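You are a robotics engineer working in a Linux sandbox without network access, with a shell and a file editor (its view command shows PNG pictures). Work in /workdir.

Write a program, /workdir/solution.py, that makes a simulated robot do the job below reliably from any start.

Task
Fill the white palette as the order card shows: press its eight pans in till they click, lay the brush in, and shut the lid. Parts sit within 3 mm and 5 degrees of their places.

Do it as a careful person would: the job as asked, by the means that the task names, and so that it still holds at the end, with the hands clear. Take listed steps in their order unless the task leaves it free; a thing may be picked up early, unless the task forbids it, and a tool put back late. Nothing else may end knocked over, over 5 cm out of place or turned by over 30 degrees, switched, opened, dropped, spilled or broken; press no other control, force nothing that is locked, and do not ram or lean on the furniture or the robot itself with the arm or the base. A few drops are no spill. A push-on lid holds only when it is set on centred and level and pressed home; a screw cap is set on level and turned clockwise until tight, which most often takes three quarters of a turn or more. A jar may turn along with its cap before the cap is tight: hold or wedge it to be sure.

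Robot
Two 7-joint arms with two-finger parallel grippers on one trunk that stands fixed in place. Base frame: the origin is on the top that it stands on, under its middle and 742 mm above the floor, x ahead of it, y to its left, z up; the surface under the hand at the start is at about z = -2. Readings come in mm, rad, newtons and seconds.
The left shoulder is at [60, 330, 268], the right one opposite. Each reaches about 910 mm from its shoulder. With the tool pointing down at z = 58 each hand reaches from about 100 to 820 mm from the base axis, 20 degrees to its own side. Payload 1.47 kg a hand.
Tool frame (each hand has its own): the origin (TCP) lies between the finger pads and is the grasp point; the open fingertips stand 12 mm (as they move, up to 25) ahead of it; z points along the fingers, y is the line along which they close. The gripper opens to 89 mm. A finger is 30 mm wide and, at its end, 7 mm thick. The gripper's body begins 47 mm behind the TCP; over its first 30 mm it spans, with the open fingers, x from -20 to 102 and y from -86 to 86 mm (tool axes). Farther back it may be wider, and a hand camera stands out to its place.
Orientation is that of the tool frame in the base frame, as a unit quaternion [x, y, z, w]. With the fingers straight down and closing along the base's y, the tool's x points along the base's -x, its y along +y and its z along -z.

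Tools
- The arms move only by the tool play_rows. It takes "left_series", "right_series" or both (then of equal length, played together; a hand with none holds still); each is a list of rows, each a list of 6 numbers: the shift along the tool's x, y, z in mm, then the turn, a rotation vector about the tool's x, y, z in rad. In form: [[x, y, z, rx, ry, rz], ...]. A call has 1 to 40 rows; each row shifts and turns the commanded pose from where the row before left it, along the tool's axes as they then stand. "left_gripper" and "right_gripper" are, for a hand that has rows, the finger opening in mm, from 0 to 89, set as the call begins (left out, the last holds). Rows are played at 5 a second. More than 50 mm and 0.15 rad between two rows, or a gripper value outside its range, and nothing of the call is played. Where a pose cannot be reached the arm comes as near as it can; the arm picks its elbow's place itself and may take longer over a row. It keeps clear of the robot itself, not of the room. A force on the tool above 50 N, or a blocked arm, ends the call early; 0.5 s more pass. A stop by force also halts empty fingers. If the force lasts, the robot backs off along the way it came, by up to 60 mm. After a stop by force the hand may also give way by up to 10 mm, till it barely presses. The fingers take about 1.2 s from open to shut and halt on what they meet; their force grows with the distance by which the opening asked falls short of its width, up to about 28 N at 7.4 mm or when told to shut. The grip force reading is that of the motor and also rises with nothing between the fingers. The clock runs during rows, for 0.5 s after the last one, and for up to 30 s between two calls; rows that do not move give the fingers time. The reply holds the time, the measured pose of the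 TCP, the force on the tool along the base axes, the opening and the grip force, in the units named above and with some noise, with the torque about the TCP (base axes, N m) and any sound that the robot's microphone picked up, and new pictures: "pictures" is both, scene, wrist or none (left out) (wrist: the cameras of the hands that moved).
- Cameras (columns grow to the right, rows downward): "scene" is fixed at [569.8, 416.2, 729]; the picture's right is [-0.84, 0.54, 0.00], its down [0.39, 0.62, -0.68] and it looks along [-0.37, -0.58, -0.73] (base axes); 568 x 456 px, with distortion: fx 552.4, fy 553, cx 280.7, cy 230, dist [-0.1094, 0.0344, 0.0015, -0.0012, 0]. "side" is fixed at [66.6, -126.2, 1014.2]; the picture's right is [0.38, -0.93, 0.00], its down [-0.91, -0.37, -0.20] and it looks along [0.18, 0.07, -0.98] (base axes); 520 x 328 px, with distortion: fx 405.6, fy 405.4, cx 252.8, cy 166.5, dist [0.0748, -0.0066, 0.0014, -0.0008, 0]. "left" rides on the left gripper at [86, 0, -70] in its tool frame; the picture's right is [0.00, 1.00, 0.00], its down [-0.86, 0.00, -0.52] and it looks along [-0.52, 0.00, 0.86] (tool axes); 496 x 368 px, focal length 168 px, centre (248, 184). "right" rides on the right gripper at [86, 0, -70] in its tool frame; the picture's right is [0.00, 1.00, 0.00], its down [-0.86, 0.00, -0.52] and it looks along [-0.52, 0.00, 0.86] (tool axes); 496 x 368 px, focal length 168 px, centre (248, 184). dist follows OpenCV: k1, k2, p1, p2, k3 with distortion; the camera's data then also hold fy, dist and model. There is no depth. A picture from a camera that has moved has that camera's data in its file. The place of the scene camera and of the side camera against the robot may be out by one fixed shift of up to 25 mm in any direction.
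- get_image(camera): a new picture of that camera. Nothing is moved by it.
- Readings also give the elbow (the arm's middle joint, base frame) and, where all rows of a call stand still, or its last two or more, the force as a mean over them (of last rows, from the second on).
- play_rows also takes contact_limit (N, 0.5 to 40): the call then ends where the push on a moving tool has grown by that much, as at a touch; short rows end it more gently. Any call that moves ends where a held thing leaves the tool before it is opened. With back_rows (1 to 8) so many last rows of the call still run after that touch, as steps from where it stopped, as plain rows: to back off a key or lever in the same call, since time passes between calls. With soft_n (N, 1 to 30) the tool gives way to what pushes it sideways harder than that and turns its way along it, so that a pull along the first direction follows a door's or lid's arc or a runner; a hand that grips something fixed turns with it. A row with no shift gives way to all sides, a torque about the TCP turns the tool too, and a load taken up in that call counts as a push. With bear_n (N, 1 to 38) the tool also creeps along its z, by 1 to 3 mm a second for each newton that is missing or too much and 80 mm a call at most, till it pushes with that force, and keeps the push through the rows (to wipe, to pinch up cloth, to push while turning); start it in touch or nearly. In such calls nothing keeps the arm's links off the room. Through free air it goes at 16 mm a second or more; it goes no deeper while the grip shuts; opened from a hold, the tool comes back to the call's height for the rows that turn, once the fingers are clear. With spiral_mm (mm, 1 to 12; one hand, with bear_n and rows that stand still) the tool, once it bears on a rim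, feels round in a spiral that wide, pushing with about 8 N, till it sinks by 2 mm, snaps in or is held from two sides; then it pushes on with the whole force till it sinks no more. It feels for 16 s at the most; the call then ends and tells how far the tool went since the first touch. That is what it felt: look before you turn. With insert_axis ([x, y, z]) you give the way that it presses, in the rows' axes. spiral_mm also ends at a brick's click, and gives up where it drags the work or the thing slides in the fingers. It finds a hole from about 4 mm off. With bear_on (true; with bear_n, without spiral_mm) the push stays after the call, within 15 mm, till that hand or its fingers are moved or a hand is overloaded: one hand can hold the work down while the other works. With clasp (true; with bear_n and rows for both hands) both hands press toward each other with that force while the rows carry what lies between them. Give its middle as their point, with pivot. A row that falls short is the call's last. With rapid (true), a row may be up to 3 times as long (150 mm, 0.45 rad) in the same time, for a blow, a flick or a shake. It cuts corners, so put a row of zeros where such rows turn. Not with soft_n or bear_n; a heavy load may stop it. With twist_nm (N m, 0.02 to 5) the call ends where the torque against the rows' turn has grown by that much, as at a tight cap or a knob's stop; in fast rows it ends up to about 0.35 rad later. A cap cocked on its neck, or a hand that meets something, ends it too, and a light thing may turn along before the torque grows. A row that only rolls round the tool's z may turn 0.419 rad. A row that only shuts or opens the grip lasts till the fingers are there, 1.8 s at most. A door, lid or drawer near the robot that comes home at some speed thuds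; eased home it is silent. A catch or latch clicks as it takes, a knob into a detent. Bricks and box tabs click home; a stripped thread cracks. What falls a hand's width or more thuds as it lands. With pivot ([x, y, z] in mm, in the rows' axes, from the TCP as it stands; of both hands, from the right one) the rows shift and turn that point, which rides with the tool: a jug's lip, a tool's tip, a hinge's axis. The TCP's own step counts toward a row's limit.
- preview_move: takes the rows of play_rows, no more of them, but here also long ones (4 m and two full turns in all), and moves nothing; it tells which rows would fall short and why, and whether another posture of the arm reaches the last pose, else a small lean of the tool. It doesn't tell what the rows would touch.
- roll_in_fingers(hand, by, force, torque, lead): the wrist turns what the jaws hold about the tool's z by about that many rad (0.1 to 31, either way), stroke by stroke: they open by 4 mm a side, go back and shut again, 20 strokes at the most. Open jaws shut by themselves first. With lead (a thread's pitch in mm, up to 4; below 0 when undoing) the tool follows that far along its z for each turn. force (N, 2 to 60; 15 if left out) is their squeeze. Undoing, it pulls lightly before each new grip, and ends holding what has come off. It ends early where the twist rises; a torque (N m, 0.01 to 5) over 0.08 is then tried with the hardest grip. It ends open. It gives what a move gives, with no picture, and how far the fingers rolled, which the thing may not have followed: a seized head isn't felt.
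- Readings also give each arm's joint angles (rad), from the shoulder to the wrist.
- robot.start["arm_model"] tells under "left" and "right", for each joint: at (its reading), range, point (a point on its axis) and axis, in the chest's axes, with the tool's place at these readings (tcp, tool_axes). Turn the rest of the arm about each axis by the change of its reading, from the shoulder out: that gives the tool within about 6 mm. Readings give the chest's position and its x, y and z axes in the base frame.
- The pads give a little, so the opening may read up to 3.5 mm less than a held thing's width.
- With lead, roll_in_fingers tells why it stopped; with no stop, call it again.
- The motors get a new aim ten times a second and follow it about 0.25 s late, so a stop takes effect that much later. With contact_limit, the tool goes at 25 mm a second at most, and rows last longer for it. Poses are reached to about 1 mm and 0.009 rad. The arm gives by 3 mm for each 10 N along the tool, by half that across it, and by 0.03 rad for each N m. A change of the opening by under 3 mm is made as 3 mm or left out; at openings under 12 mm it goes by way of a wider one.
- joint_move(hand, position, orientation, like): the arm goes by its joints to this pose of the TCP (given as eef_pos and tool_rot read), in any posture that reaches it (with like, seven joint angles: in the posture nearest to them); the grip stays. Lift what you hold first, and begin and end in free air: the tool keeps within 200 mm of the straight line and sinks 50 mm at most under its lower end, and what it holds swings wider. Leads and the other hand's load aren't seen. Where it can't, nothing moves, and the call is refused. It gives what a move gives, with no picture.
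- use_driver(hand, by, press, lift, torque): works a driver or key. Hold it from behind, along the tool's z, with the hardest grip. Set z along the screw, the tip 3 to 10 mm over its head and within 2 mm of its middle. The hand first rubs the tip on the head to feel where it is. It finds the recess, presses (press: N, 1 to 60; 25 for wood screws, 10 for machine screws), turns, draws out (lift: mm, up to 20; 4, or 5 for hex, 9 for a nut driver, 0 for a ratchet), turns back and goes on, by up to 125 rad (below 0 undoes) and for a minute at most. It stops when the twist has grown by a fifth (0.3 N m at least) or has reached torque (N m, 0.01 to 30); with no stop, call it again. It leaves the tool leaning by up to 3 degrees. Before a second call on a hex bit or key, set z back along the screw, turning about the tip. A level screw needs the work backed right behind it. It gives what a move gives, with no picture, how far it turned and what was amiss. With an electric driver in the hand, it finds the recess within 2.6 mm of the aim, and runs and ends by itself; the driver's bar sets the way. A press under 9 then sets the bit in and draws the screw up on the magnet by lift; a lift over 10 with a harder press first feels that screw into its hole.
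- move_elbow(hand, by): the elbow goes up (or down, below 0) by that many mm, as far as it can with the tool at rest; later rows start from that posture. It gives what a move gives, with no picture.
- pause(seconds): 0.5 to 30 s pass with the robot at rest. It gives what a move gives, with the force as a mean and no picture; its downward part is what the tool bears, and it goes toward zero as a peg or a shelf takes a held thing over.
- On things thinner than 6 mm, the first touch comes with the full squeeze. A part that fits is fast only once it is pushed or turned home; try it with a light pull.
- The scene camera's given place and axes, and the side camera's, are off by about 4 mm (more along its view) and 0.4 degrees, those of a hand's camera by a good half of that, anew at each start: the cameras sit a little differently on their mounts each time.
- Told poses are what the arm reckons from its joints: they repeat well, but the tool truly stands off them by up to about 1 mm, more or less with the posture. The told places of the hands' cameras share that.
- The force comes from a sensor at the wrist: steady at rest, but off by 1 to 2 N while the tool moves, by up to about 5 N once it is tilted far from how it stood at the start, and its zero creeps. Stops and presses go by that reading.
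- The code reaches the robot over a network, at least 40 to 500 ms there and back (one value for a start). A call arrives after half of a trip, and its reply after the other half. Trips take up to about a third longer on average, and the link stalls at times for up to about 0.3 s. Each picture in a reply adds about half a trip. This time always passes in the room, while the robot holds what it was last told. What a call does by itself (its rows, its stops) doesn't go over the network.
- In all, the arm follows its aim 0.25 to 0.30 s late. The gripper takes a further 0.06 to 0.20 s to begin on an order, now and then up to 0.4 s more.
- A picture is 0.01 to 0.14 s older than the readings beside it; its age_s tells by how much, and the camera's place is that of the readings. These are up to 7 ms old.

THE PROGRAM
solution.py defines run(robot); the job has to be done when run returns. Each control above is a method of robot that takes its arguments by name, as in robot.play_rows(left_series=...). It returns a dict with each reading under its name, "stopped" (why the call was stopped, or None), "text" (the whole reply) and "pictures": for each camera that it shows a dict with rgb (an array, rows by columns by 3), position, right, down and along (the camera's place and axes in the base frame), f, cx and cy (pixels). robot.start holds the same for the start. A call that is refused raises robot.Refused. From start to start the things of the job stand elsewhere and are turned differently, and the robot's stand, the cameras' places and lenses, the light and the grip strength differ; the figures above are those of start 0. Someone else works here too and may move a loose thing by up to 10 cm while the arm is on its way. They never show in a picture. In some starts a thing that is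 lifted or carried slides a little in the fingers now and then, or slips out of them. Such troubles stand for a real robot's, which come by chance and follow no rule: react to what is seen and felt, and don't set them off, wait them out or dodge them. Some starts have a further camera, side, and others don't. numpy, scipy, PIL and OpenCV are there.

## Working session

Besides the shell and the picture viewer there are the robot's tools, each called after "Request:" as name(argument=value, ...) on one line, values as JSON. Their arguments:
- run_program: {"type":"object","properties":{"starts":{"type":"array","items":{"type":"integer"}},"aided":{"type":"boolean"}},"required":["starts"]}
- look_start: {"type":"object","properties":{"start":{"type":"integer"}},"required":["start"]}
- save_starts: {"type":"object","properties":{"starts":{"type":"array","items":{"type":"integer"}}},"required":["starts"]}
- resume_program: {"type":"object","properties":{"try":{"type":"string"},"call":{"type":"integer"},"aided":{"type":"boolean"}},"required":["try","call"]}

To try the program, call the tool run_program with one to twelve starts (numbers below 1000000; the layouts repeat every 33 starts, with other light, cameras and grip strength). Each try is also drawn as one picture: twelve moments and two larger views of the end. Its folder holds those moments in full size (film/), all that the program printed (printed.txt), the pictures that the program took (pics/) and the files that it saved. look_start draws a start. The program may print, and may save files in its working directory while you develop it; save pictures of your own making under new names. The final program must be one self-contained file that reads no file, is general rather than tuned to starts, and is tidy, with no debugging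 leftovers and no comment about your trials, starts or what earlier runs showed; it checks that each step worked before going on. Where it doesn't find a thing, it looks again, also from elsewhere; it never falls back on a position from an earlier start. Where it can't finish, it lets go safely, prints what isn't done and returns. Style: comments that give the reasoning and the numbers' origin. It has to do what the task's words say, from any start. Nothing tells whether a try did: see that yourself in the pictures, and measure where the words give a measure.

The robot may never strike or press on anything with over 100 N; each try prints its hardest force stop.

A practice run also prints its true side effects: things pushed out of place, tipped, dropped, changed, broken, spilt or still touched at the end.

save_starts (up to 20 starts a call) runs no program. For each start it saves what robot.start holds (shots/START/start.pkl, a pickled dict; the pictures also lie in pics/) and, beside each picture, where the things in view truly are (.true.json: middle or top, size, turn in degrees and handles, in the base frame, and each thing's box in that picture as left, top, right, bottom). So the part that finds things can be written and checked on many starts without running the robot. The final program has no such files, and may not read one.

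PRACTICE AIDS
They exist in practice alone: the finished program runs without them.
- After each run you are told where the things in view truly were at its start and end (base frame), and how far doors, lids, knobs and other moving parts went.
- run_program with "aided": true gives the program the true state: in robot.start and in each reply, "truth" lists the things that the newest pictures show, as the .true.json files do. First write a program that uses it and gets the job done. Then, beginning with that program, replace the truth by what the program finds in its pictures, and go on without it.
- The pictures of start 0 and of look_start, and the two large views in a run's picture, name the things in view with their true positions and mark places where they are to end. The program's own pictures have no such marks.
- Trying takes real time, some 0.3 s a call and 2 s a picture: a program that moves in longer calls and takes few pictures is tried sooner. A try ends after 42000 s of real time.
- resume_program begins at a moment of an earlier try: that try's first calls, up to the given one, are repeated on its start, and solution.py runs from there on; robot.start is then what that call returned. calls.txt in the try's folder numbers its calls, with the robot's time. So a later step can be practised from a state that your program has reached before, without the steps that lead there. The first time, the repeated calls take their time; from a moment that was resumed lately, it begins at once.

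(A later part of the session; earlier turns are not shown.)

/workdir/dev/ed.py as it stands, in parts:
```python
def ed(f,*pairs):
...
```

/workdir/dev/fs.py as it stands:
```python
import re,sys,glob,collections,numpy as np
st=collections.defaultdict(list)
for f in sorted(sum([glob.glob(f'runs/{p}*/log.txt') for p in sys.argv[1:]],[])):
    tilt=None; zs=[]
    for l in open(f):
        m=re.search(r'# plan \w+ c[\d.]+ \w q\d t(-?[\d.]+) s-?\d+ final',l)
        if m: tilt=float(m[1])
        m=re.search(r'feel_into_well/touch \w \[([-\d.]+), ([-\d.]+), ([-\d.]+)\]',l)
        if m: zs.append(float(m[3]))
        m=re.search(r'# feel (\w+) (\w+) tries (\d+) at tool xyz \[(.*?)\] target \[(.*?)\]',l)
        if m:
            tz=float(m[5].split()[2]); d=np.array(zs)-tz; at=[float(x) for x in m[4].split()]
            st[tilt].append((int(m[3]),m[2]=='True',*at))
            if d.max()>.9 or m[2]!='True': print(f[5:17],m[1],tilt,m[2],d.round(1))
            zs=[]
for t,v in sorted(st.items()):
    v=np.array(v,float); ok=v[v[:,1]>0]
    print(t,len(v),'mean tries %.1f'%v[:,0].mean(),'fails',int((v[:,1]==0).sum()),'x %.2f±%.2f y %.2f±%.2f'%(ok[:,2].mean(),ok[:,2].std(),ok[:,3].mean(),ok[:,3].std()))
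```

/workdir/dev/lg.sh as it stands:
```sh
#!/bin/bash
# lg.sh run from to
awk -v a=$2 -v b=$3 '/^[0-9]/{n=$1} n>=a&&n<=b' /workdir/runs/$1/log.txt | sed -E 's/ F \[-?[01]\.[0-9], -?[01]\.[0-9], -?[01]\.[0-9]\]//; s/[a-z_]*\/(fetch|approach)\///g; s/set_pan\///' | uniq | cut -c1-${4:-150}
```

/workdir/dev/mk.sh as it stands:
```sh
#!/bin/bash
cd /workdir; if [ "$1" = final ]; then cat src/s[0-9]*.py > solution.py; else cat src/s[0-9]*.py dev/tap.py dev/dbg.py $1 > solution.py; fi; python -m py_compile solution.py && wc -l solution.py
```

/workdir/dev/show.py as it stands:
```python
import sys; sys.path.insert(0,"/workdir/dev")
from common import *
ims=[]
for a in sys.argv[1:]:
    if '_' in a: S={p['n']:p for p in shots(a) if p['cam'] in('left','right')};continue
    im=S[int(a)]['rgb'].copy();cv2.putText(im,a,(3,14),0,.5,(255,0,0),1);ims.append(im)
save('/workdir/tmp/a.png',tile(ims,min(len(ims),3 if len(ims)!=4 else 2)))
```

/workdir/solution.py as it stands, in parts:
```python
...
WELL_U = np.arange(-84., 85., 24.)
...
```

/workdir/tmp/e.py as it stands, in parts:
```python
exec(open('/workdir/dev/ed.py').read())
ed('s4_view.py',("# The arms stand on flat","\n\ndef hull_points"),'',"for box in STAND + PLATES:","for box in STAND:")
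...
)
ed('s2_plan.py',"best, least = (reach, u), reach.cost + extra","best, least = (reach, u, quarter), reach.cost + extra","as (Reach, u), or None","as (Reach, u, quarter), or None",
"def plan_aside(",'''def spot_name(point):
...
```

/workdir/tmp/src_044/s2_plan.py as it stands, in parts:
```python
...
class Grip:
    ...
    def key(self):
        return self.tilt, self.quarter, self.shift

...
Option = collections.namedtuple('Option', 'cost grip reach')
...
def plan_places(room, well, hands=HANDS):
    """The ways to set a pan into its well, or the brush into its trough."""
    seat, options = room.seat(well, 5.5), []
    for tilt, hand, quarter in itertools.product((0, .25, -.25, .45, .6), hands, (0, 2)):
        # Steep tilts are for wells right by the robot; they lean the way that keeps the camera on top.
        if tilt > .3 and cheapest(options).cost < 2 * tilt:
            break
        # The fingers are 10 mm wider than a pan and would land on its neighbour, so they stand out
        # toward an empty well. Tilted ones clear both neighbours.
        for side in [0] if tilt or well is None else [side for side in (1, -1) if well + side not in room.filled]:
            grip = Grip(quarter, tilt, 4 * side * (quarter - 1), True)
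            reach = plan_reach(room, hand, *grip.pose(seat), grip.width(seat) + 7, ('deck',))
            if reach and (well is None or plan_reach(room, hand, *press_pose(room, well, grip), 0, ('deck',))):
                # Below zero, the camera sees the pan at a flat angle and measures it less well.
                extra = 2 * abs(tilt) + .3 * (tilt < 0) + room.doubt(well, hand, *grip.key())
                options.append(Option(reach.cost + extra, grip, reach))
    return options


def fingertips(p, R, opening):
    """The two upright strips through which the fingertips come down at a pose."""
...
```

Request:
run_program(starts=[251,284,256,257,258])

```text
start 251: the program ran to its end; ended at 747 s after 446 calls; force stops 0; side effects: none; picture: runs/047_start251/film.png
truly, at the start (base frame, mm): refill palette middle [205.0, 140.0, 1.0], turned 95.0 degrees; double brush middle [256.0, -227.0, 1.0], turned -143.0 degrees; white eyeshadow pan middle [60.0, 67.0, 0.0], turned -95.0 degrees; pink eyeshadow pan middle [177.0, 455.0, 0.0], turned 140.0 degrees; gold eyeshadow pan middle [214.0, 367.0, 0.0], turned -39.0 degrees; orange eyeshadow pan middle [387.0, 260.0, 0.0], turned 146.0 degrees; teal eyeshadow pan middle [329.0, 525.0, 0.0], turned -55.0 degrees; brown eyeshadow pan middle [346.0, 32.0, 0.0], turned 111.0 degrees; purple eyeshadow pan middle [101.0, 122.0, 0.0], turned -174.0 degrees; black eyeshadow pan middle [-21.0, 391.0, 0.0], turned -27.0 degrees; order card middle [574.0, 165.0, 128.0], turned -87.0 degrees; carton of brushes middle [548.0, -192.0, 40.0], turned -72.0 degrees; green eyeshadow pan middle [268.0, -4.0, 0.0], turned -81.0 degrees; brush stand middle [257.0, -116.0, 2.0], turned 7.0 degrees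; refill palette lid middle [125.0, 132.0, 38.0], turned to 125.8 degrees (shut 0.0, open 135.0); carton of empty palettes middle [449.0, 713.0, 50.0], turned -87.0 degrees
truly, at the end (base frame, mm): refill palette middle [205.0, 140.0, 1.0], turned 95.0 degrees; double brush middle [183.0, 138.0, 5.0], turned 95.0 degrees; white eyeshadow pan middle [236.0, 59.0, 4.0], turned -85.0 degrees; pink eyeshadow pan middle [233.0, 83.0, 4.0], turned 95.0 degrees; gold eyeshadow pan middle [231.0, 106.0, 4.0], turned -84.0 degrees; orange eyeshadow pan middle [229.0, 130.0, 4.0], turned 95.0 degrees; teal eyeshadow pan middle [226.0, 154.0, 4.0], turned -84.0 degrees; brown eyeshadow pan middle [224.0, 178.0, 4.0], turned 96.0 degrees; purple eyeshadow pan middle [222.0, 202.0, 4.0], turned 95.0 degrees; black eyeshadow pan middle [219.0, 226.0, 4.0], turned -85.0 degrees; carton of empty palettes middle [449.0, 713.0, 50.0], turned -87.0 degrees
truly, parts that move: refill palette lid turns from 0 (shut) to 135 (open) degrees: 125.8 at the start, -0 to 129.5 on the way, -0 at the end
The palette is filled and shut. [446];
time 746.7 cpu 66

start 284: the program ran to its end; ended at 890 s after 443 calls; force stops 0; side effects: none; picture: runs/047_start284/film.png
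truly, at the start (base frame, mm): refill palette middle [205.0, 140.0, 5.0], turned 95.0 degrees; double brush middle [256.0, -227.0, 5.0], turned -143.0 degrees; white eyeshadow pan middle [60.0, 67.0, 4.0], turned -95.0 degrees; pink eyeshadow pan middle [177.0, 455.0, 4.0], turned 140.0 degrees; gold eyeshadow pan middle [214.0, 367.0, 4.0], turned -39.0 degrees; orange eyeshadow pan middle [387.0, 260.0, 4.0], turned 146.0 degrees; teal eyeshadow pan middle [329.0, 525.0, 4.0], turned -55.0 degrees; brown eyeshadow pan middle [346.0, 32.0, 4.0], turned 111.0 degrees; purple eyeshadow pan middle [101.0, 122.0, 4.0], turned -174.0 degrees; black eyeshadow pan middle [-21.0, 391.0, 4.0], turned -27.0 degrees; order card middle [574.0, 165.0, 131.0], turned -87.0 degrees; green eyeshadow pan middle [268.0, -4.0, 4.0], turned -81.0 degrees; brush stand middle [257.0, -116.0, 6.0], turned 7.0 degrees; carton of brushes middle [548.0, -192.0, 44.0], turned -72.0 degrees; carton of empty palettes middle [449.0, 713.0, 54.0], turned -87.0 degrees; refill palette lid middle [125.0, 132.0, 41.0], turned to 125.8 degrees (shut 0.0, open 135.0)
truly, at the end (base frame, mm): refill palette middle [205.0, 140.0, 5.0], turned 95.0 degrees; double brush middle [183.0, 138.0, 9.0], turned -84.0 degrees; white eyeshadow pan middle [235.0, 58.0, 8.0], turned -85.0 degrees; pink eyeshadow pan middle [233.0, 82.0, 8.0], turned 95.0 degrees; gold eyeshadow pan middle [231.0, 106.0, 8.0], turned -85.0 degrees; orange eyeshadow pan middle [229.0, 130.0, 8.0], turned 95.0 degrees; teal eyeshadow pan middle [226.0, 154.0, 8.0], turned -85.0 degrees; brown eyeshadow pan middle [224.0, 178.0, 8.0], turned 95.0 degrees; purple eyeshadow pan middle [222.0, 202.0, 8.0], turned 96.0 degrees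; black eyeshadow pan middle [220.0, 226.0, 8.0], turned -85.0 degrees; carton of empty palettes middle [449.0, 713.0, 54.0], turned -87.0 degrees
truly, parts that move: refill palette lid turns from 0 (shut) to 135 (open) degrees: 125.8 at the start, -0 to 132.5 on the way, -0 at the end
the lid isn't where it should be [201]; The palette is filled and shut. [443];
time 889.9 cpu 66

start 256: the program ran to its end; ended at 790 s after 468 calls; force stops 0; side effects: none; picture: runs/047_start256/film.png
truly, at the start (base frame, mm): refill palette middle [287.0, 170.0, 0.0], turned -177.0 degrees; double brush middle [285.0, -191.0, 0.0], turned 142.0 degrees; white eyeshadow pan middle [254.0, -3.0, -1.0], turned -51.0 degrees; pink eyeshadow pan middle [161.0, 383.0, -1.0], turned 138.0 degrees; gold eyeshadow pan middle [463.0, 296.0, -1.0], turned -14.0 degrees; orange eyeshadow pan middle [338.0, -292.0, -1.0], turned 44.0 degrees; teal eyeshadow pan middle [395.0, 483.0, -1.0], turned 112.0 degrees; brown eyeshadow pan middle [207.0, 31.0, -1.0], turned -103.0 degrees; purple eyeshadow pan middle [111.0, -37.0, -1.0], turned -8.0 degrees; black eyeshadow pan middle [388.0, 344.0, -1.0], turned -36.0 degrees; order card middle [548.0, -16.0, 127.0], turned -101.0 degrees; refill palette lid middle [291.0, 89.0, 37.0], turned to 125.8 degrees (shut 0.0, open 135.0); blue eyeshadow pan middle [279.0, 300.0, -1.0], turned -104.0 degrees; carton of empty palettes middle [670.0, 510.0, 49.0], turned -107.0 degrees; green eyeshadow pan middle [260.0, -105.0, -1.0], turned -101.0 degrees
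truly, at the end (base frame, mm): refill palette middle [286.0, 170.0, 0.0], turned -176.0 degrees; double brush middle [289.0, 148.0, 4.0], turned 4.0 degrees; white eyeshadow pan middle [369.0, 198.0, 3.0], turned 4.0 degrees; pink eyeshadow pan middle [345.0, 197.0, 3.0], turned 4.0 degrees; gold eyeshadow pan middle [321.0, 195.0, 3.0], turned 4.0 degrees; orange eyeshadow pan middle [297.0, 194.0, 3.0], turned -176.0 degrees; teal eyeshadow pan middle [273.0, 192.0, 3.0], turned -176.0 degrees; brown eyeshadow pan middle [249.0, 191.0, 3.0], turned 4.0 degrees; purple eyeshadow pan middle [225.0, 189.0, 3.0], turned -176.0 degrees; black eyeshadow pan middle [201.0, 188.0, 3.0], turned 3.0 degrees
truly, parts that move: refill palette lid turns from 0 (shut) to 135 (open) degrees: 125.8 at the start, -0 to 135 on the way, -0 at the end
the fingers missed the teal one [32]; the gold pan doesn't go into its well [188]; The palette is filled and shut. [467];
time 789.5 cpu 51

start 257: the program ran to its end; ended at 605 s after 341 calls; force stops 0; side effects: none; picture: runs/047_start257/film.png
truly, at the start (base frame, mm): refill palette middle [193.0, 78.0, 2.0], turned 154.0 degrees; double brush middle [107.0, -191.0, 2.0], turned -98.0 degrees; white eyeshadow pan middle [182.0, -75.0, 1.0], turned -69.0 degrees; pink eyeshadow pan middle [408.0, 263.0, 1.0], turned 171.0 degrees; gold eyeshadow pan middle [212.0, 308.0, 1.0], turned 167.0 degrees; orange eyeshadow pan middle [404.0, -87.0, 1.0], turned -27.0 degrees; teal eyeshadow pan middle [337.0, 309.0, 1.0], turned -179.0 degrees; brown eyeshadow pan middle [325.0, 231.0, 1.0], turned 121.0 degrees; purple eyeshadow pan middle [347.0, -166.0, 1.0], turned -83.0 degrees; black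 eyeshadow pan middle [243.0, 397.0, 1.0], turned -173.0 degrees; order card middle [583.0, 42.0, 129.0], turned -100.0 degrees; carton of empty palettes middle [661.0, 479.0, 51.0], turned -107.0 degrees; green eyeshadow pan middle [246.0, -132.0, 1.0], turned -101.0 degrees; refill palette lid middle [157.0, 5.0, 39.0], turned to 125.8 degrees (shut 0.0, open 135.0); blue eyeshadow pan middle [269.0, 273.0, 1.0], turned -104.0 degrees; brush stand middle [196.0, -234.0, 4.0], turned -13.0 degrees
truly, at the end (base frame, mm): refill palette middle [193.0, 78.0, 2.0], turned 154.0 degrees; double brush middle [183.0, 59.0, 6.0], turned -26.0 degrees; white eyeshadow pan middle [279.0, 61.0, 6.0], turned -26.0 degrees; pink eyeshadow pan middle [257.0, 71.0, 6.0], turned 154.0 degrees; gold eyeshadow pan middle [236.0, 82.0, 6.0], turned 154.0 degrees; orange eyeshadow pan middle [214.0, 93.0, 6.0], turned 154.0 degrees; teal eyeshadow pan middle [193.0, 103.0, 6.0], turned 154.0 degrees; brown eyeshadow pan middle [171.0, 114.0, 6.0], turned -26.0 degrees; purple eyeshadow pan middle [149.0, 124.0, 6.0], turned 154.0 degrees; black eyeshadow pan middle [128.0, 135.0, 6.0], turned 154.0 degrees
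truly, parts that move: refill palette lid turns from 0 (shut) to 135 (open) degrees: 125.8 at the start, -0 to 133.8 on the way, -0 at the end
The palette is filled and shut. [341];
time 605.4 cpu 35

start 258: the program ran to its end; ended at 679 s after 393 calls; force stops 0; side effects: none; picture: runs/047_start258/film.png
truly, at the start (base frame, mm): refill palette middle [319.0, 142.0, 6.0], turned 169.0 degrees; double brush middle [360.0, -81.0, 6.0], turned -89.0 degrees; white eyeshadow pan middle [221.0, 284.0, 5.0], turned -47.0 degrees; pink eyeshadow pan middle [294.0, 468.0, 5.0], turned -121.0 degrees; gold eyeshadow pan middle [147.0, 128.0, 5.0], turned -141.0 degrees; orange eyeshadow pan middle [65.0, -100.0, 5.0], turned -175.0 degrees; teal eyeshadow pan middle [306.0, 404.0, 5.0], turned -108.0 degrees; brown eyeshadow pan middle [111.0, 63.0, 5.0], turned 152.0 degrees; purple eyeshadow pan middle [188.0, -20.0, 5.0], turned -166.0 degrees; black eyeshadow pan middle [181.0, 479.0, 5.0], turned 141.0 degrees; order card middle [623.0, 206.0, 132.0], turned -97.0 degrees; refill palette lid middle [304.0, 63.0, 42.0], turned to 125.8 degrees (shut 0.0, open 135.0); green eyeshadow pan middle [252.0, -28.0, 5.0], turned -96.0 degrees; carton of brushes middle [473.0, -283.0, 45.0], turned -87.0 degrees; brush stand middle [211.0, -133.0, 7.0], turned -8.0 degrees
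truly, at the end (base frame, mm): refill palette middle [321.0, 141.0, 6.0], turned 169.0 degrees; double brush middle [316.0, 120.0, 10.0], turned 169.0 degrees; white eyeshadow pan middle [408.0, 147.0, 9.0], turned 169.0 degrees; pink eyeshadow pan middle [385.0, 152.0, 9.0], turned 169.0 degrees; gold eyeshadow pan middle [361.0, 156.0, 9.0], turned -11.0 degrees; orange eyeshadow pan middle [337.0, 161.0, 9.0], turned 169.0 degrees; teal eyeshadow pan middle [314.0, 166.0, 9.0], turned 168.0 degrees; brown eyeshadow pan middle [290.0, 171.0, 9.0], turned -11.0 degrees; purple eyeshadow pan middle [267.0, 176.0, 9.0], turned 169.0 degrees; black eyeshadow pan middle [243.0, 180.0, 9.0], turned 169.0 degrees
truly, parts that move: refill palette lid turns from 0 (shut) to 135 (open) degrees: 125.8 at the start, -0 to 132 on the way, -0 at the end
the white pan doesn't go into its well [306]; The palette is filled and shut. [392];
time 679.2 cpu 38
```

```bash
cd /workdir && cp -r src tmp/src_047; python dev/fs.py 046_start2[45][245] 047 | head; dev/lg.sh 046_start244 313 320 150 | grep -v swing; dev/lg.sh 047_start284 190 203 130 | grep -v swing; python dev/show.py 046_start244 314 318 047_start284 201
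```

```text
047_start256 gold 0.0 False [-0.9 -0.6 -0.9 -1.1 -1.2 -1.2 -0.9 -1.1 -0.9 -0.1 -1.1 -0.9 -0.8 -0.6]
047_start258 white 0.0 False [-0.1  0.  -0.7  0.   0.   0.1 -0.1  0.2  0.  -1.2 -1.   0.  -1.   0. ]
-0.25 3 mean tries 1.0 fails 0 x -0.06±0.20 y 0.26±0.19
0.0 62 mean tries 1.7 fails 2 x -0.27±0.44 y -0.12±0.35
0.25 9 mean tries 1.0 fails 0 x -0.14±0.35 y 0.01±0.24
314 fill/hover get_image r
   # palette [397.64 230.01  -2.56] 77.97 moved [-0.96  0.11  0.66] err None
   # held black shift -0.95 [435. 301.  46.]
315 521.7 fill/insert/descend r [430.2, 295.8, 74.5] w 34.0
316 524.2 fill/insert/descend/touch r [432.9, 305.5, 41.2] w 34.0
317 526.2 fill/insert/descend/touch r [433.2, 306.1, 36.4] w 34.0 TOUCH
318 fill/insert get_image r
   # palette None
   !! Setback: the palette isn't where it was
319 528.4 recover/back_off r [432.9, 306.0, 76.4] w 34.0
   # aside c0.30 r q2 t0.25 s0 final open44 [149. 102.  28.] 1.6s
190 377.9 fill/press_pan/press l [233.8, 76.9, 38.2] F [-0.8, 2.7, 10.0] w 0.0
191 379.4 fill/press_pan/press l [233.9, 76.9, 38.1] F [-2.0, 4.5, 15.6] w 0.0
192 381.1 fill/press_pan/press l [233.9, 76.9, 38.0] F [-2.2, 5.2, 20.4] w 0.0
193 382.7 fill/press_pan/press l [234.0, 76.8, 38.1] F [-4.0, 4.3, 24.6] w 0.0
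194 384.3 fill/press_pan/press l [233.3, 76.9, 37.1] F [-2.8, 6.3, 27.4] w 0.0 heard: snap
195 385.9 fill/press_pan/press l [232.9, 77.5, 40.4] w 0.0
   # pressed to 13.3 heard: snap
196 387.4 fill/set_pan l [229.7, 76.4, 75.0] w 0.0
   # plan white c3.99 r q0 t-0.25 s-10 ASIDE open48 lid 100 1.6s
   # plan purple c1.83 l q0 t0.25 s0 final open48 lid 100 1.7s
   # lidplan 100 ('left', 0.0, 0, array([ 0.,  0., -1.])) 0.1s
   # palette [203.84 138.68  -0.44] -264.62 moved [-0.26  1.13  0.29] err None
   # lid seen 134 None
   # lidplan 100 ('left', 0.06, 0, array([ 0.,  0., -1.])) 0.1s
   # palette [203.81 138.54  -0.55] -264.72 moved [-0.13  0.05 -0.12] err None
   # lid seen 0 None
   !! Setback: the lid isn't where it should be
```

View /workdir/tmp/a.png

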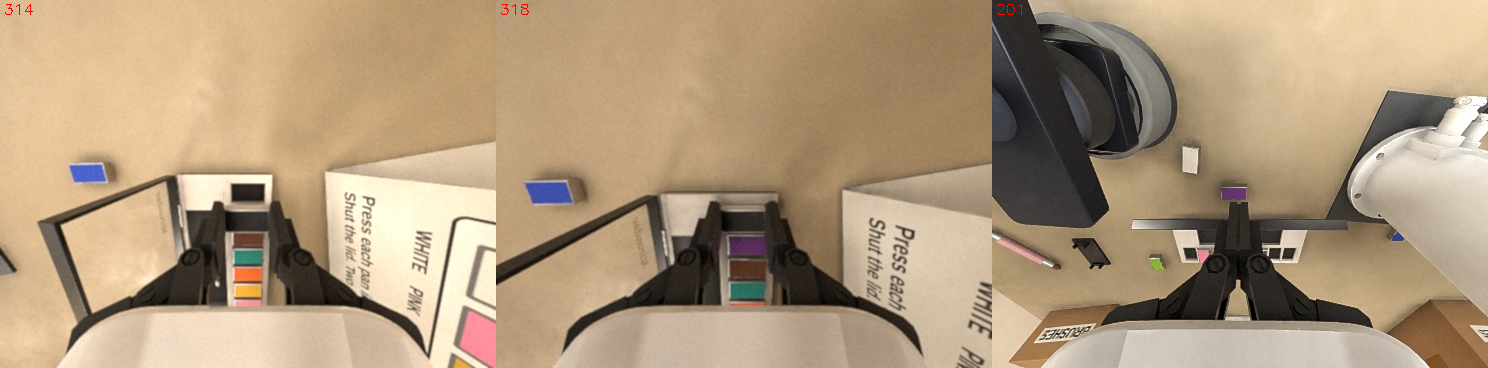

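```bash
cd /workdir && python - <<'E'
exec(open('/workdir/dev/ed.py').read())
ed('s2_plan.py', ("""                # Below zero, the camera sees""", """    return options


def fingertips"""), """                # With a tilt below zero the camera sees the pan at a flat angle, and from beyond
                # an end well it sees little of the palette.
                blind = .3 * (tilt < 0) + .5 * (well is not None and WELL_U[well] * (1 - quarter) > 70)
                doubt = room.doubt(well, hand, *grip.key())
                options.append(Option(reach.cost + 2 * abs(tilt) + blind + doubt, grip, reach))
""")
E
sed -n '/^def plan_places/,/^def fingertips/p' src/s2_plan.py | tail -14; dev/mk.sh final; awk 'length>120' solution.py
```

```text
        # toward an empty well. Tilted ones clear both neighbours.
        for side in [0] if tilt or well is None else [side for side in (1, -1) if well + side not in room.filled]:
            grip = Grip(quarter, tilt, 4 * side * (quarter - 1), True)
            reach = plan_reach(room, hand, *grip.pose(seat), grip.width(seat) + 7, ('deck',))
            if reach and (well is None or plan_reach(room, hand, *press_pose(room, well, grip), 0, ('deck',))):
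                # With a tilt below zero the camera sees the pan at a flat angle, and from beyond
                # an end well it sees little of the palette.
                blind = .3 * (tilt < 0) + .5 * (well is not None and WELL_U[well] * (1 - quarter) > 70)
                doubt = room.doubt(well, hand, *grip.key())
                options.append(Option(reach.cost + 2 * abs(tilt) + blind + doubt, grip, reach))
    return options


def fingertips(p, R, opening):
2209 solution.py
```

Request:
run_program(starts=[259,260,261,262,263,264,265,266])

```text
start 259: the program ran to its end; ended at 746 s after 397 calls; force stops 0; side effects: none; picture: runs/048_start259/film.png
truly, at the start (base frame, mm): refill palette middle [355.0, 116.0, -1.0], turned 177.0 degrees; double brush middle [226.0, -3.0, 3.0], turned 6.0 degrees; white eyeshadow pan middle [46.0, -171.0, -2.0], turned -116.0 degrees; pink eyeshadow pan middle [175.0, 175.0, -2.0], turned 43.0 degrees; gold eyeshadow pan middle [426.0, 227.0, -2.0], turned -22.0 degrees; orange eyeshadow pan middle [173.0, 58.0, -2.0], turned 79.0 degrees; teal eyeshadow pan middle [326.0, 258.0, -2.0], turned -32.0 degrees; brown eyeshadow pan middle [288.0, -304.0, -2.0], turned 82.0 degrees; purple eyeshadow pan middle [296.0, 6.0, -2.0], turned -146.0 degrees; black eyeshadow pan middle [188.0, 419.0, -2.0], turned -49.0 degrees; refill palette lid middle [351.0, 36.0, 36.0], turned to 125.8 degrees (shut 0.0, open 135.0); order card middle [618.0, 56.0, 126.0], turned -100.0 degrees; carton of empty palettes middle [620.0, 460.0, 48.0], turned -103.0 degrees; green eyeshadow pan middle [252.0, -181.0, -2.0], turned -97.0 degrees; brush stand middle [210.0, -286.0, 1.0], turned -9.0 degrees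; carton of brushes middle [470.0, -438.0, 38.0], turned -88.0 degrees
truly, at the end (base frame, mm): refill palette middle [356.0, 116.0, -1.0], turned 177.0 degrees; double brush middle [354.0, 94.0, 3.0], turned 177.0 degrees; white eyeshadow pan middle [441.0, 134.0, 2.0], turned -3.0 degrees; pink eyeshadow pan middle [417.0, 135.0, 2.0], turned 177.0 degrees; gold eyeshadow pan middle [393.0, 136.0, 2.0], turned -3.0 degrees; orange eyeshadow pan middle [369.0, 138.0, 2.0], turned 177.0 degrees; teal eyeshadow pan middle [345.0, 139.0, 2.0], turned -3.0 degrees; brown eyeshadow pan middle [321.0, 140.0, 2.0], turned -3.0 degrees; purple eyeshadow pan middle [298.0, 141.0, 2.0], turned -3.0 degrees; black eyeshadow pan middle [274.0, 143.0, 2.0], turned 177.0 degrees
truly, parts that move: refill palette lid turns from 0 (shut) to 135 (open) degrees: 125.8 at the start, -0 to 130.1 on the way, -0 at the end
The palette is filled and shut.

start 260: the program ran to its end; ended at 681 s after 404 calls; force stops 0; side effects: none; picture: runs/048_start260/film.png
truly, at the start (base frame, mm): refill palette middle [269.0, -105.0, -2.0], turned -178.0 degrees; double brush middle [244.0, -485.0, 1.0], turned -94.0 degrees; white eyeshadow pan middle [274.0, -280.0, -3.0], turned 29.0 degrees; pink eyeshadow pan middle [118.0, -115.0, -3.0], turned -71.0 degrees; gold eyeshadow pan middle [269.0, 216.0, -3.0], turned 138.0 degrees; orange eyeshadow pan middle [49.0, -103.0, -3.0], turned -143.0 degrees; teal eyeshadow pan middle [242.0, 64.0, -3.0], turned 49.0 degrees; brown eyeshadow pan middle [262.0, -214.0, -3.0], turned 82.0 degrees; purple eyeshadow pan middle [393.0, -321.0, -3.0], turned 47.0 degrees; black eyeshadow pan middle [139.0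, 88.0, -3.0], turned -58.0 degrees; brush stand middle [250.0, -526.0, 0.0], turned 28.0 degrees; order card middle [590.0, -138.0, 125.0], turned -86.0 degrees; blue eyeshadow pan middle [177.0, 22.0, -3.0], turned -88.0 degrees; refill palette lid middle [273.0, -186.0, 35.0], turned to 125.8 degrees (shut 0.0, open 135.0); carton of empty palettes middle [494.0, 332.0, 47.0], turned -91.0 degrees; carton of brushes middle [539.0, -577.0, 37.0], turned -76.0 degrees
truly, at the end (base frame, mm): refill palette middle [269.0, -105.0, -2.0], turned -177.0 degrees; double brush middle [270.0, -127.0, 2.0], turned -177.0 degrees; white eyeshadow pan middle [351.0, -78.0, 1.0], turned 3.0 degrees; pink eyeshadow pan middle [327.0, -79.0, 1.0], turned -177.0 degrees; gold eyeshadow pan middle [303.0, -80.0, 1.0], turned -177.0 degrees; orange eyeshadow pan middle [279.0, -82.0, 1.0], turned -177.0 degrees; teal eyeshadow pan middle [256.0, -83.0, 1.0], turned -177.0 degrees; brown eyeshadow pan middle [232.0, -84.0, 1.0], turned -177.0 degrees; purple eyeshadow pan middle [208.0, -85.0, 1.0], turned -177.0 degrees; black eyeshadow pan middle [184.0, -86.0, 1.0], turned -177.0 degrees; blotter cup middle [168.0, 833.0, 37.0], turned -67.0 degrees; brush stand middle [250.0, -526.0, 0.0], turned 28.0 degrees
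truly, parts that move: refill palette lid turns from 0 (shut) to 135 (open) degrees: 125.8 at the start, -0 to 129.5 on the way, -0 at the end
The palette is filled and shut.

start 261: the program ran to its end; ended at 588 s after 355 calls; force stops 0; side effects: none; picture: runs/048_start261/film.png
truly, at the start (base frame, mm): refill palette middle [286.0, -88.0, 0.0], turned 88.0 degrees; double brush middle [371.0, -269.0, 0.0], turned 93.0 degrees; white eyeshadow pan middle [292.0, -363.0, -1.0], turned -21.0 degrees; pink eyeshadow pan middle [100.0, 157.0, -1.0], turned 33.0 degrees; gold eyeshadow pan middle [82.0, 77.0, -1.0], turned -13.0 degrees; orange eyeshadow pan middle [242.0, -234.0, -1.0], turned 107.0 degrees; teal eyeshadow pan middle [396.0, 82.0, -1.0], turned 171.0 degrees; brown eyeshadow pan middle [417.0, -514.0, -1.0], turned 108.0 degrees; purple eyeshadow pan middle [237.0, -357.0, -1.0], turned -145.0 degrees; black eyeshadow pan middle [96.0, 13.0, -1.0], turned -58.0 degrees; order card middle [625.0, -18.0, 127.0], turned -79.0 degrees; refill palette lid middle [206.0, -85.0, 37.0], turned to 125.8 degrees (shut 0.0, open 135.0); green eyeshadow pan middle [336.0, -312.0, -1.0], turned -80.0 degrees; brush stand middle [326.0, -424.0, 1.0], turned 8.0 degrees; blue eyeshadow pan middle [213.0, 75.0, -1.0], turned -83.0 degrees; carton of brushes middle [618.0, -496.0, 39.0], turned -71.0 degrees
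truly, at the end (base frame, mm): refill palette middle [287.0, -87.0, 0.0], turned 88.0 degrees; double brush middle [264.0, -87.0, 4.0], turned -92.0 degrees; white eyeshadow pan middle [306.0, -172.0, 3.0], turned 88.0 degrees; pink eyeshadow pan middle [307.0, -148.0, 3.0], turned -92.0 degrees; gold eyeshadow pan middle [308.0, -124.0, 3.0], turned -92.0 degrees; orange eyeshadow pan middle [309.0, -100.0, 3.0], turned -92.0 degrees; teal eyeshadow pan middle [310.0, -76.0, 3.0], turned 88.0 degrees; brown eyeshadow pan middle [311.0, -52.0, 3.0], turned 88.0 degrees; purple eyeshadow pan middle [311.0, -28.0, 3.0], turned 88.0 degrees; black eyeshadow pan middle [312.0, -4.0, 3.0], turned -92.0 degrees
truly, parts that move: refill palette lid turns from 0 (shut) to 135 (open) degrees: 125.8 at the start, -0 to 133.9 on the way, -0 at the end
The palette is filled and shut.

start 262: the program ran to its end; ended at 649 s after 373 calls; force stops 0; side effects: none; picture: runs/048_start262/film.png
truly, at the start (base frame, mm): refill palette middle [319.0, -146.0, 5.0], turned -174.0 degrees; double brush middle [398.0, -480.0, 5.0], turned -13.0 degrees; white eyeshadow pan middle [248.0, -289.0, 4.0], turned -80.0 degrees; pink eyeshadow pan middle [250.0, 21.0, 4.0], turned -180.0 degrees; gold eyeshadow pan middle [82.0, 184.0, 4.0], turned 62.0 degrees; orange eyeshadow pan middle [208.0, -487.0, 4.0], turned -33.0 degrees; teal eyeshadow pan middle [188.0, -28.0, 4.0], turned 28.0 degrees; brown eyeshadow pan middle [415.0, -243.0, 4.0], turned 0.0 degrees; purple eyeshadow pan middle [349.0, -258.0, 4.0], turned 123.0 degrees; black eyeshadow pan middle [92.0, 69.0, 4.0], turned 7.0 degrees; order card middle [620.0, -64.0, 131.0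], turned -83.0 degrees; carton of brushes middle [596.0, -511.0, 44.0], turned -74.0 degrees; brush stand middle [307.0, -428.0, 6.0], turned 5.0 degrees; green eyeshadow pan middle [321.0, -316.0, 4.0], turned -83.0 degrees; refill palette lid middle [328.0, -226.0, 41.0], turned to 125.8 degrees (shut 0.0, open 135.0); blue eyeshadow pan middle [214.0, 75.0, 4.0], turned -86.0 degrees
truly, at the end (base frame, mm): refill palette middle [319.0, -146.0, 5.0], turned -173.0 degrees; double brush middle [322.0, -169.0, 8.0], turned 7.0 degrees; white eyeshadow pan middle [400.0, -114.0, 8.0], turned -174.0 degrees; pink eyeshadow pan middle [376.0, -117.0, 8.0], turned -173.0 degrees; gold eyeshadow pan middle [353.0, -120.0, 8.0], turned 7.0 degrees; orange eyeshadow pan middle [329.0, -122.0, 8.0], turned -173.0 degrees; teal eyeshadow pan middle [305.0, -125.0, 8.0], turned 7.0 degrees; brown eyeshadow pan middle [281.0, -128.0, 8.0], turned 7.0 degrees; purple eyeshadow pan middle [257.0, -131.0, 8.0], turned -173.0 degrees; black eyeshadow pan middle [233.0, -133.0, 8.0], turned 7.0 degrees; blotter cup middle [176.0, 886.0, 44.0], turned -65.0 degrees
truly, parts that move: refill palette lid turns from 0 (shut) to 135 (open) degrees: 125.8 at the start, -0 to 129.2 on the way, -0 at the end
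The palette is filled and shut.

start 263: the program ran to its end; ended at 785 s after 402 calls; force stops 0; side effects: none; picture: runs/048_start263/film.png
truly, at the start (base frame, mm): refill palette middle [292.0, -114.0, 2.0], turned 153.0 degrees; double brush middle [304.0, -673.0, 2.0], turned -176.0 degrees; white eyeshadow pan middle [65.0, -572.0, 1.0], turned -87.0 degrees; pink eyeshadow pan middle [210.0, 132.0, 1.0], turned -105.0 degrees; gold eyeshadow pan middle [232.0, -342.0, 1.0], turned 171.0 degrees; orange eyeshadow pan middle [59.0, -416.0, 1.0], turned 78.0 degrees; teal eyeshadow pan middle [105.0, -31.0, 1.0], turned 73.0 degrees; brown eyeshadow pan middle [121.0, -444.0, 1.0], turned 152.0 degrees; purple eyeshadow pan middle [318.0, -340.0, 1.0], turned 106.0 degrees; black eyeshadow pan middle [239.0, 66.0, 1.0], turned 160.0 degrees; order card middle [558.0, -217.0, 129.0], turned -86.0 degrees; brush stand middle [222.0, -585.0, 4.0], turned 4.0 degrees; refill palette lid middle [255.0, -185.0, 39.0], turned to 125.8 degrees (shut 0.0, open 135.0); green eyeshadow pan middle [239.0, -474.0, 1.0], turned -84.0 degrees; carton of empty palettes middle [456.0, 233.0, 51.0], turned -90.0 degrees; blue eyeshadow pan middle [142.0, -80.0, 1.0], turned -87.0 degrees
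truly, at the end (base frame, mm): refill palette middle [292.0, -113.0, 2.0], turned 153.0 degrees; double brush middle [283.0, -133.0, 6.0], turned 153.0 degrees; white eyeshadow pan middle [377.0, -131.0, 5.0], turned 153.0 degrees; pink eyeshadow pan middle [356.0, -120.0, 5.0], turned -27.0 degrees; gold eyeshadow pan middle [335.0, -109.0, 5.0], turned -27.0 degrees; orange eyeshadow pan middle [313.0, -99.0, 5.0], turned -28.0 degrees; teal eyeshadow pan middle [292.0, -88.0, 5.0], turned -27.0 degrees; brown eyeshadow pan middle [271.0, -77.0, 5.0], turned 153.0 degrees; purple eyeshadow pan middle [249.0, -66.0, 5.0], turned -27.0 degrees; black eyeshadow pan middle [228.0, -55.0, 5.0], turned -27.0 degrees; blotter cup middle [126.0, 731.0, 41.0], turned -66.0 degrees; brush stand middle [222.0, -585.0, 4.0], turned 4.0 degrees; tester bottle middle [124.0, 1197.0, 38.0], turned -78.0 degrees
truly, parts that move: refill palette lid turns from 0 (shut) to 135 (open) degrees: 125.8 at the start, -0 to 132.9 on the way, -0 at the end
The palette is filled and shut.

start 264: the program ran to its end; ended at 666 s after 389 calls; force stops 0; side effects: none; picture: runs/048_start264/film.png
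truly, at the start (base frame, mm): refill palette middle [289.0, -229.0, 6.0], turned -176.0 degrees; double brush middle [52.0, -118.0, 6.0], turned 77.0 degrees; white eyeshadow pan middle [226.0, -122.0, 5.0], turned -5.0 degrees; pink eyeshadow pan middle [88.0, -3.0, 5.0], turned 3.0 degrees; gold eyeshadow pan middle [231.0, -20.0, 5.0], turned 76.0 degrees; orange eyeshadow pan middle [134.0, -131.0, 5.0], turned 146.0 degrees; teal eyeshadow pan middle [348.0, 65.0, 5.0], turned -42.0 degrees; brown eyeshadow pan middle [172.0, -47.0, 5.0], turned 2.0 degrees; purple eyeshadow pan middle [126.0, -236.0, 5.0], turned 33.0 degrees; black eyeshadow pan middle [118.0, 221.0, 5.0], turned 49.0 degrees; order card middle [581.0, -80.0, 132.0], turned -85.0 degrees; carton of brushes middle [493.0, -601.0, 45.0], turned -84.0 degrees; blue eyeshadow pan middle [220.0, 43.0, 5.0], turned -96.0 degrees; carton of empty palettes middle [577.0, 305.0, 55.0], turned -99.0 degrees; refill palette lid middle [294.0, -309.0, 42.0], turned to 125.8 degrees (shut 0.0, open 135.0); brush stand middle [223.0, -469.0, 7.0], turned -5.0 degrees
truly, at the end (base frame, mm): refill palette middle [289.0, -230.0, 6.0], turned -176.0 degrees; double brush middle [292.0, -251.0, 10.0], turned -176.0 degrees; white eyeshadow pan middle [371.0, -202.0, 9.0], turned -176.0 degrees; pink eyeshadow pan middle [347.0, -203.0, 9.0], turned 4.0 degrees; gold eyeshadow pan middle [323.0, -205.0, 9.0], turned 4.0 degrees; orange eyeshadow pan middle [299.0, -207.0, 9.0], turned -176.0 degrees; teal eyeshadow pan middle [276.0, -208.0, 9.0], turned 4.0 degrees; brown eyeshadow pan middle [252.0, -210.0, 9.0], turned -176.0 degrees; purple eyeshadow pan middle [228.0, -212.0, 9.0], turned -176.0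 degrees; black eyeshadow pan middle [204.0, -213.0, 9.0], turned 4.0 degrees
truly, parts that move: refill palette lid turns from 0 (shut) to 135 (open) degrees: 125.8 at the start, -0 to 133.8 on the way, -0 at the end
The palette is filled and shut.

start 265: the program ran to its end; ended at 593 s after 362 calls; force stops 0; side effects: none; picture: runs/048_start265/film.png
truly, at the start (base frame, mm): refill palette middle [349.0, -101.0, 0.0], turned 171.0 degrees; double brush middle [419.0, -581.0, 1.0], turned 156.0 degrees; white eyeshadow pan middle [284.0, -431.0, -1.0], turned -86.0 degrees; pink eyeshadow pan middle [97.0, -7.0, -1.0], turned 3.0 degrees; gold eyeshadow pan middle [254.0, 120.0, -1.0], turned 57.0 degrees; orange eyeshadow pan middle [215.0, -463.0, -1.0], turned 147.0 degrees; teal eyeshadow pan middle [317.0, 47.0, -1.0], turned 117.0 degrees; brown eyeshadow pan middle [140.0, -178.0, -1.0], turned 92.0 degrees; purple eyeshadow pan middle [196.0, -260.0, -1.0], turned 172.0 degrees; black eyeshadow pan middle [196.0, -74.0, -1.0], turned 45.0 degrees; brush stand middle [345.0, -545.0, 1.0], turned 7.0 degrees; refill palette lid middle [336.0, -181.0, 37.0], turned to 125.8 degrees (shut 0.0, open 135.0); order card middle [632.0, -211.0, 127.0], turned -80.0 degrees; blue eyeshadow pan middle [224.0, -10.0, -1.0], turned -85.0 degrees; green eyeshadow pan middle [334.0, -401.0, -1.0], turned -82.0 degrees; carton of empty palettes middle [528.0, 312.0, 49.0], turned -88.0 degrees
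truly, at the end (base frame, mm): refill palette middle [350.0, -101.0, 0.0], turned 171.0 degrees; double brush middle [347.0, -123.0, 4.0], turned 171.0 degrees; white eyeshadow pan middle [437.0, -91.0, 3.0], turned -9.0 degrees; pink eyeshadow pan middle [413.0, -88.0, 3.0], turned 171.0 degrees; gold eyeshadow pan middle [389.0, -84.0, 3.0], turned 171.0 degrees; orange eyeshadow pan middle [365.0, -80.0, 3.0], turned 171.0 degrees; teal eyeshadow pan middle [342.0, -77.0, 3.0], turned 171.0 degrees; brown eyeshadow pan middle [318.0, -73.0, 3.0], turned -9.0 degrees; purple eyeshadow pan middle [294.0, -69.0, 3.0], turned 171.0 degrees; black eyeshadow pan middle [270.0, -66.0, 3.0], turned -9.0 degrees; blotter cup middle [181.0, 800.0, 39.0], turned -64.0 degrees
truly, parts that move: refill palette lid turns from 0 (shut) to 135 (open) degrees: 125.8 at the start, -0 to 131.6 on the way, -0 at the end
The palette is filled and shut.

start 266: the program ran to its end; ended at 789 s after 473 calls; force stops 0; side effects: none; picture: runs/048_start266/film.png
truly, at the start (base frame, mm): refill palette middle [307.0, -30.0, 3.0], turned 85.0 degrees; double brush middle [117.0, -213.0, 3.0], turned -34.0 degrees; white eyeshadow pan middle [89.0, 14.0, 2.0], turned -123.0 degrees; pink eyeshadow pan middle [162.0, 57.0, 2.0], turned -22.0 degrees; gold eyeshadow pan middle [309.0, 231.0, 2.0], turned 86.0 degrees; orange eyeshadow pan middle [201.0, -316.0, 2.0], turned 35.0 degrees; teal eyeshadow pan middle [357.0, 177.0, 2.0], turned 150.0 degrees; brown eyeshadow pan middle [272.0, -224.0, 2.0], turned 61.0 degrees; purple eyeshadow pan middle [213.0, -139.0, 2.0], turned 40.0 degrees; black eyeshadow pan middle [182.0, -86.0, 2.0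], turned 44.0 degrees; carton of empty palettes middle [458.0, 452.0, 52.0], turned -85.0 degrees; refill palette lid middle [227.0, -23.0, 40.0], turned to 125.8 degrees (shut 0.0, open 135.0); order card middle [603.0, -16.0, 130.0], turned -79.0 degrees; green eyeshadow pan middle [190.0, -197.0, 2.0], turned -84.0 degrees; blue eyeshadow pan middle [174.0, 112.0, 2.0], turned -82.0 degrees; brush stand middle [299.0, -384.0, 5.0], turned 9.0 degrees
truly, at the end (base frame, mm): refill palette middle [308.0, -29.0, 3.0], turned 86.0 degrees; double brush middle [286.0, -28.0, 7.0], turned -94.0 degrees; white eyeshadow pan middle [324.0, -115.0, 7.0], turned -94.0 degrees; pink eyeshadow pan middle [326.0, -91.0, 7.0], turned 85.0 degrees; gold eyeshadow pan middle [328.0, -67.0, 7.0], turned 85.0 degrees; orange eyeshadow pan middle [329.0, -43.0, 7.0], turned -95.0 degrees; teal eyeshadow pan middle [331.0, -19.0, 7.0], turned -95.0 degrees; brown eyeshadow pan middle [333.0, 5.0, 7.0], turned 85.0 degrees; purple eyeshadow pan middle [335.0, 29.0, 7.0], turned 85.0 degrees; black eyeshadow pan middle [337.0, 53.0, 7.0], turned -94.0 degrees; carton of blotters middle [390.0, 805.0, 47.0], turned -90.0 degrees
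truly, parts that move: refill palette lid turns from 0 (shut) to 135 (open) degrees: 125.8 at the start, -0 to 130.7 on the way, -0 at the end
Setback: stopped in row 4 (left hand): the held thing left the tool; the commanded pose is now the measured one
The palette is filled and shut.
```

```bash
cd /workdir && cp solution.py /tmp/sol_before.py && dev/mk.sh final && cmp solution.py /tmp/sol_before.py && echo same && wc solution.py
```

```text
2209 solution.py
same
  2209  15198 115911 solution.py
```

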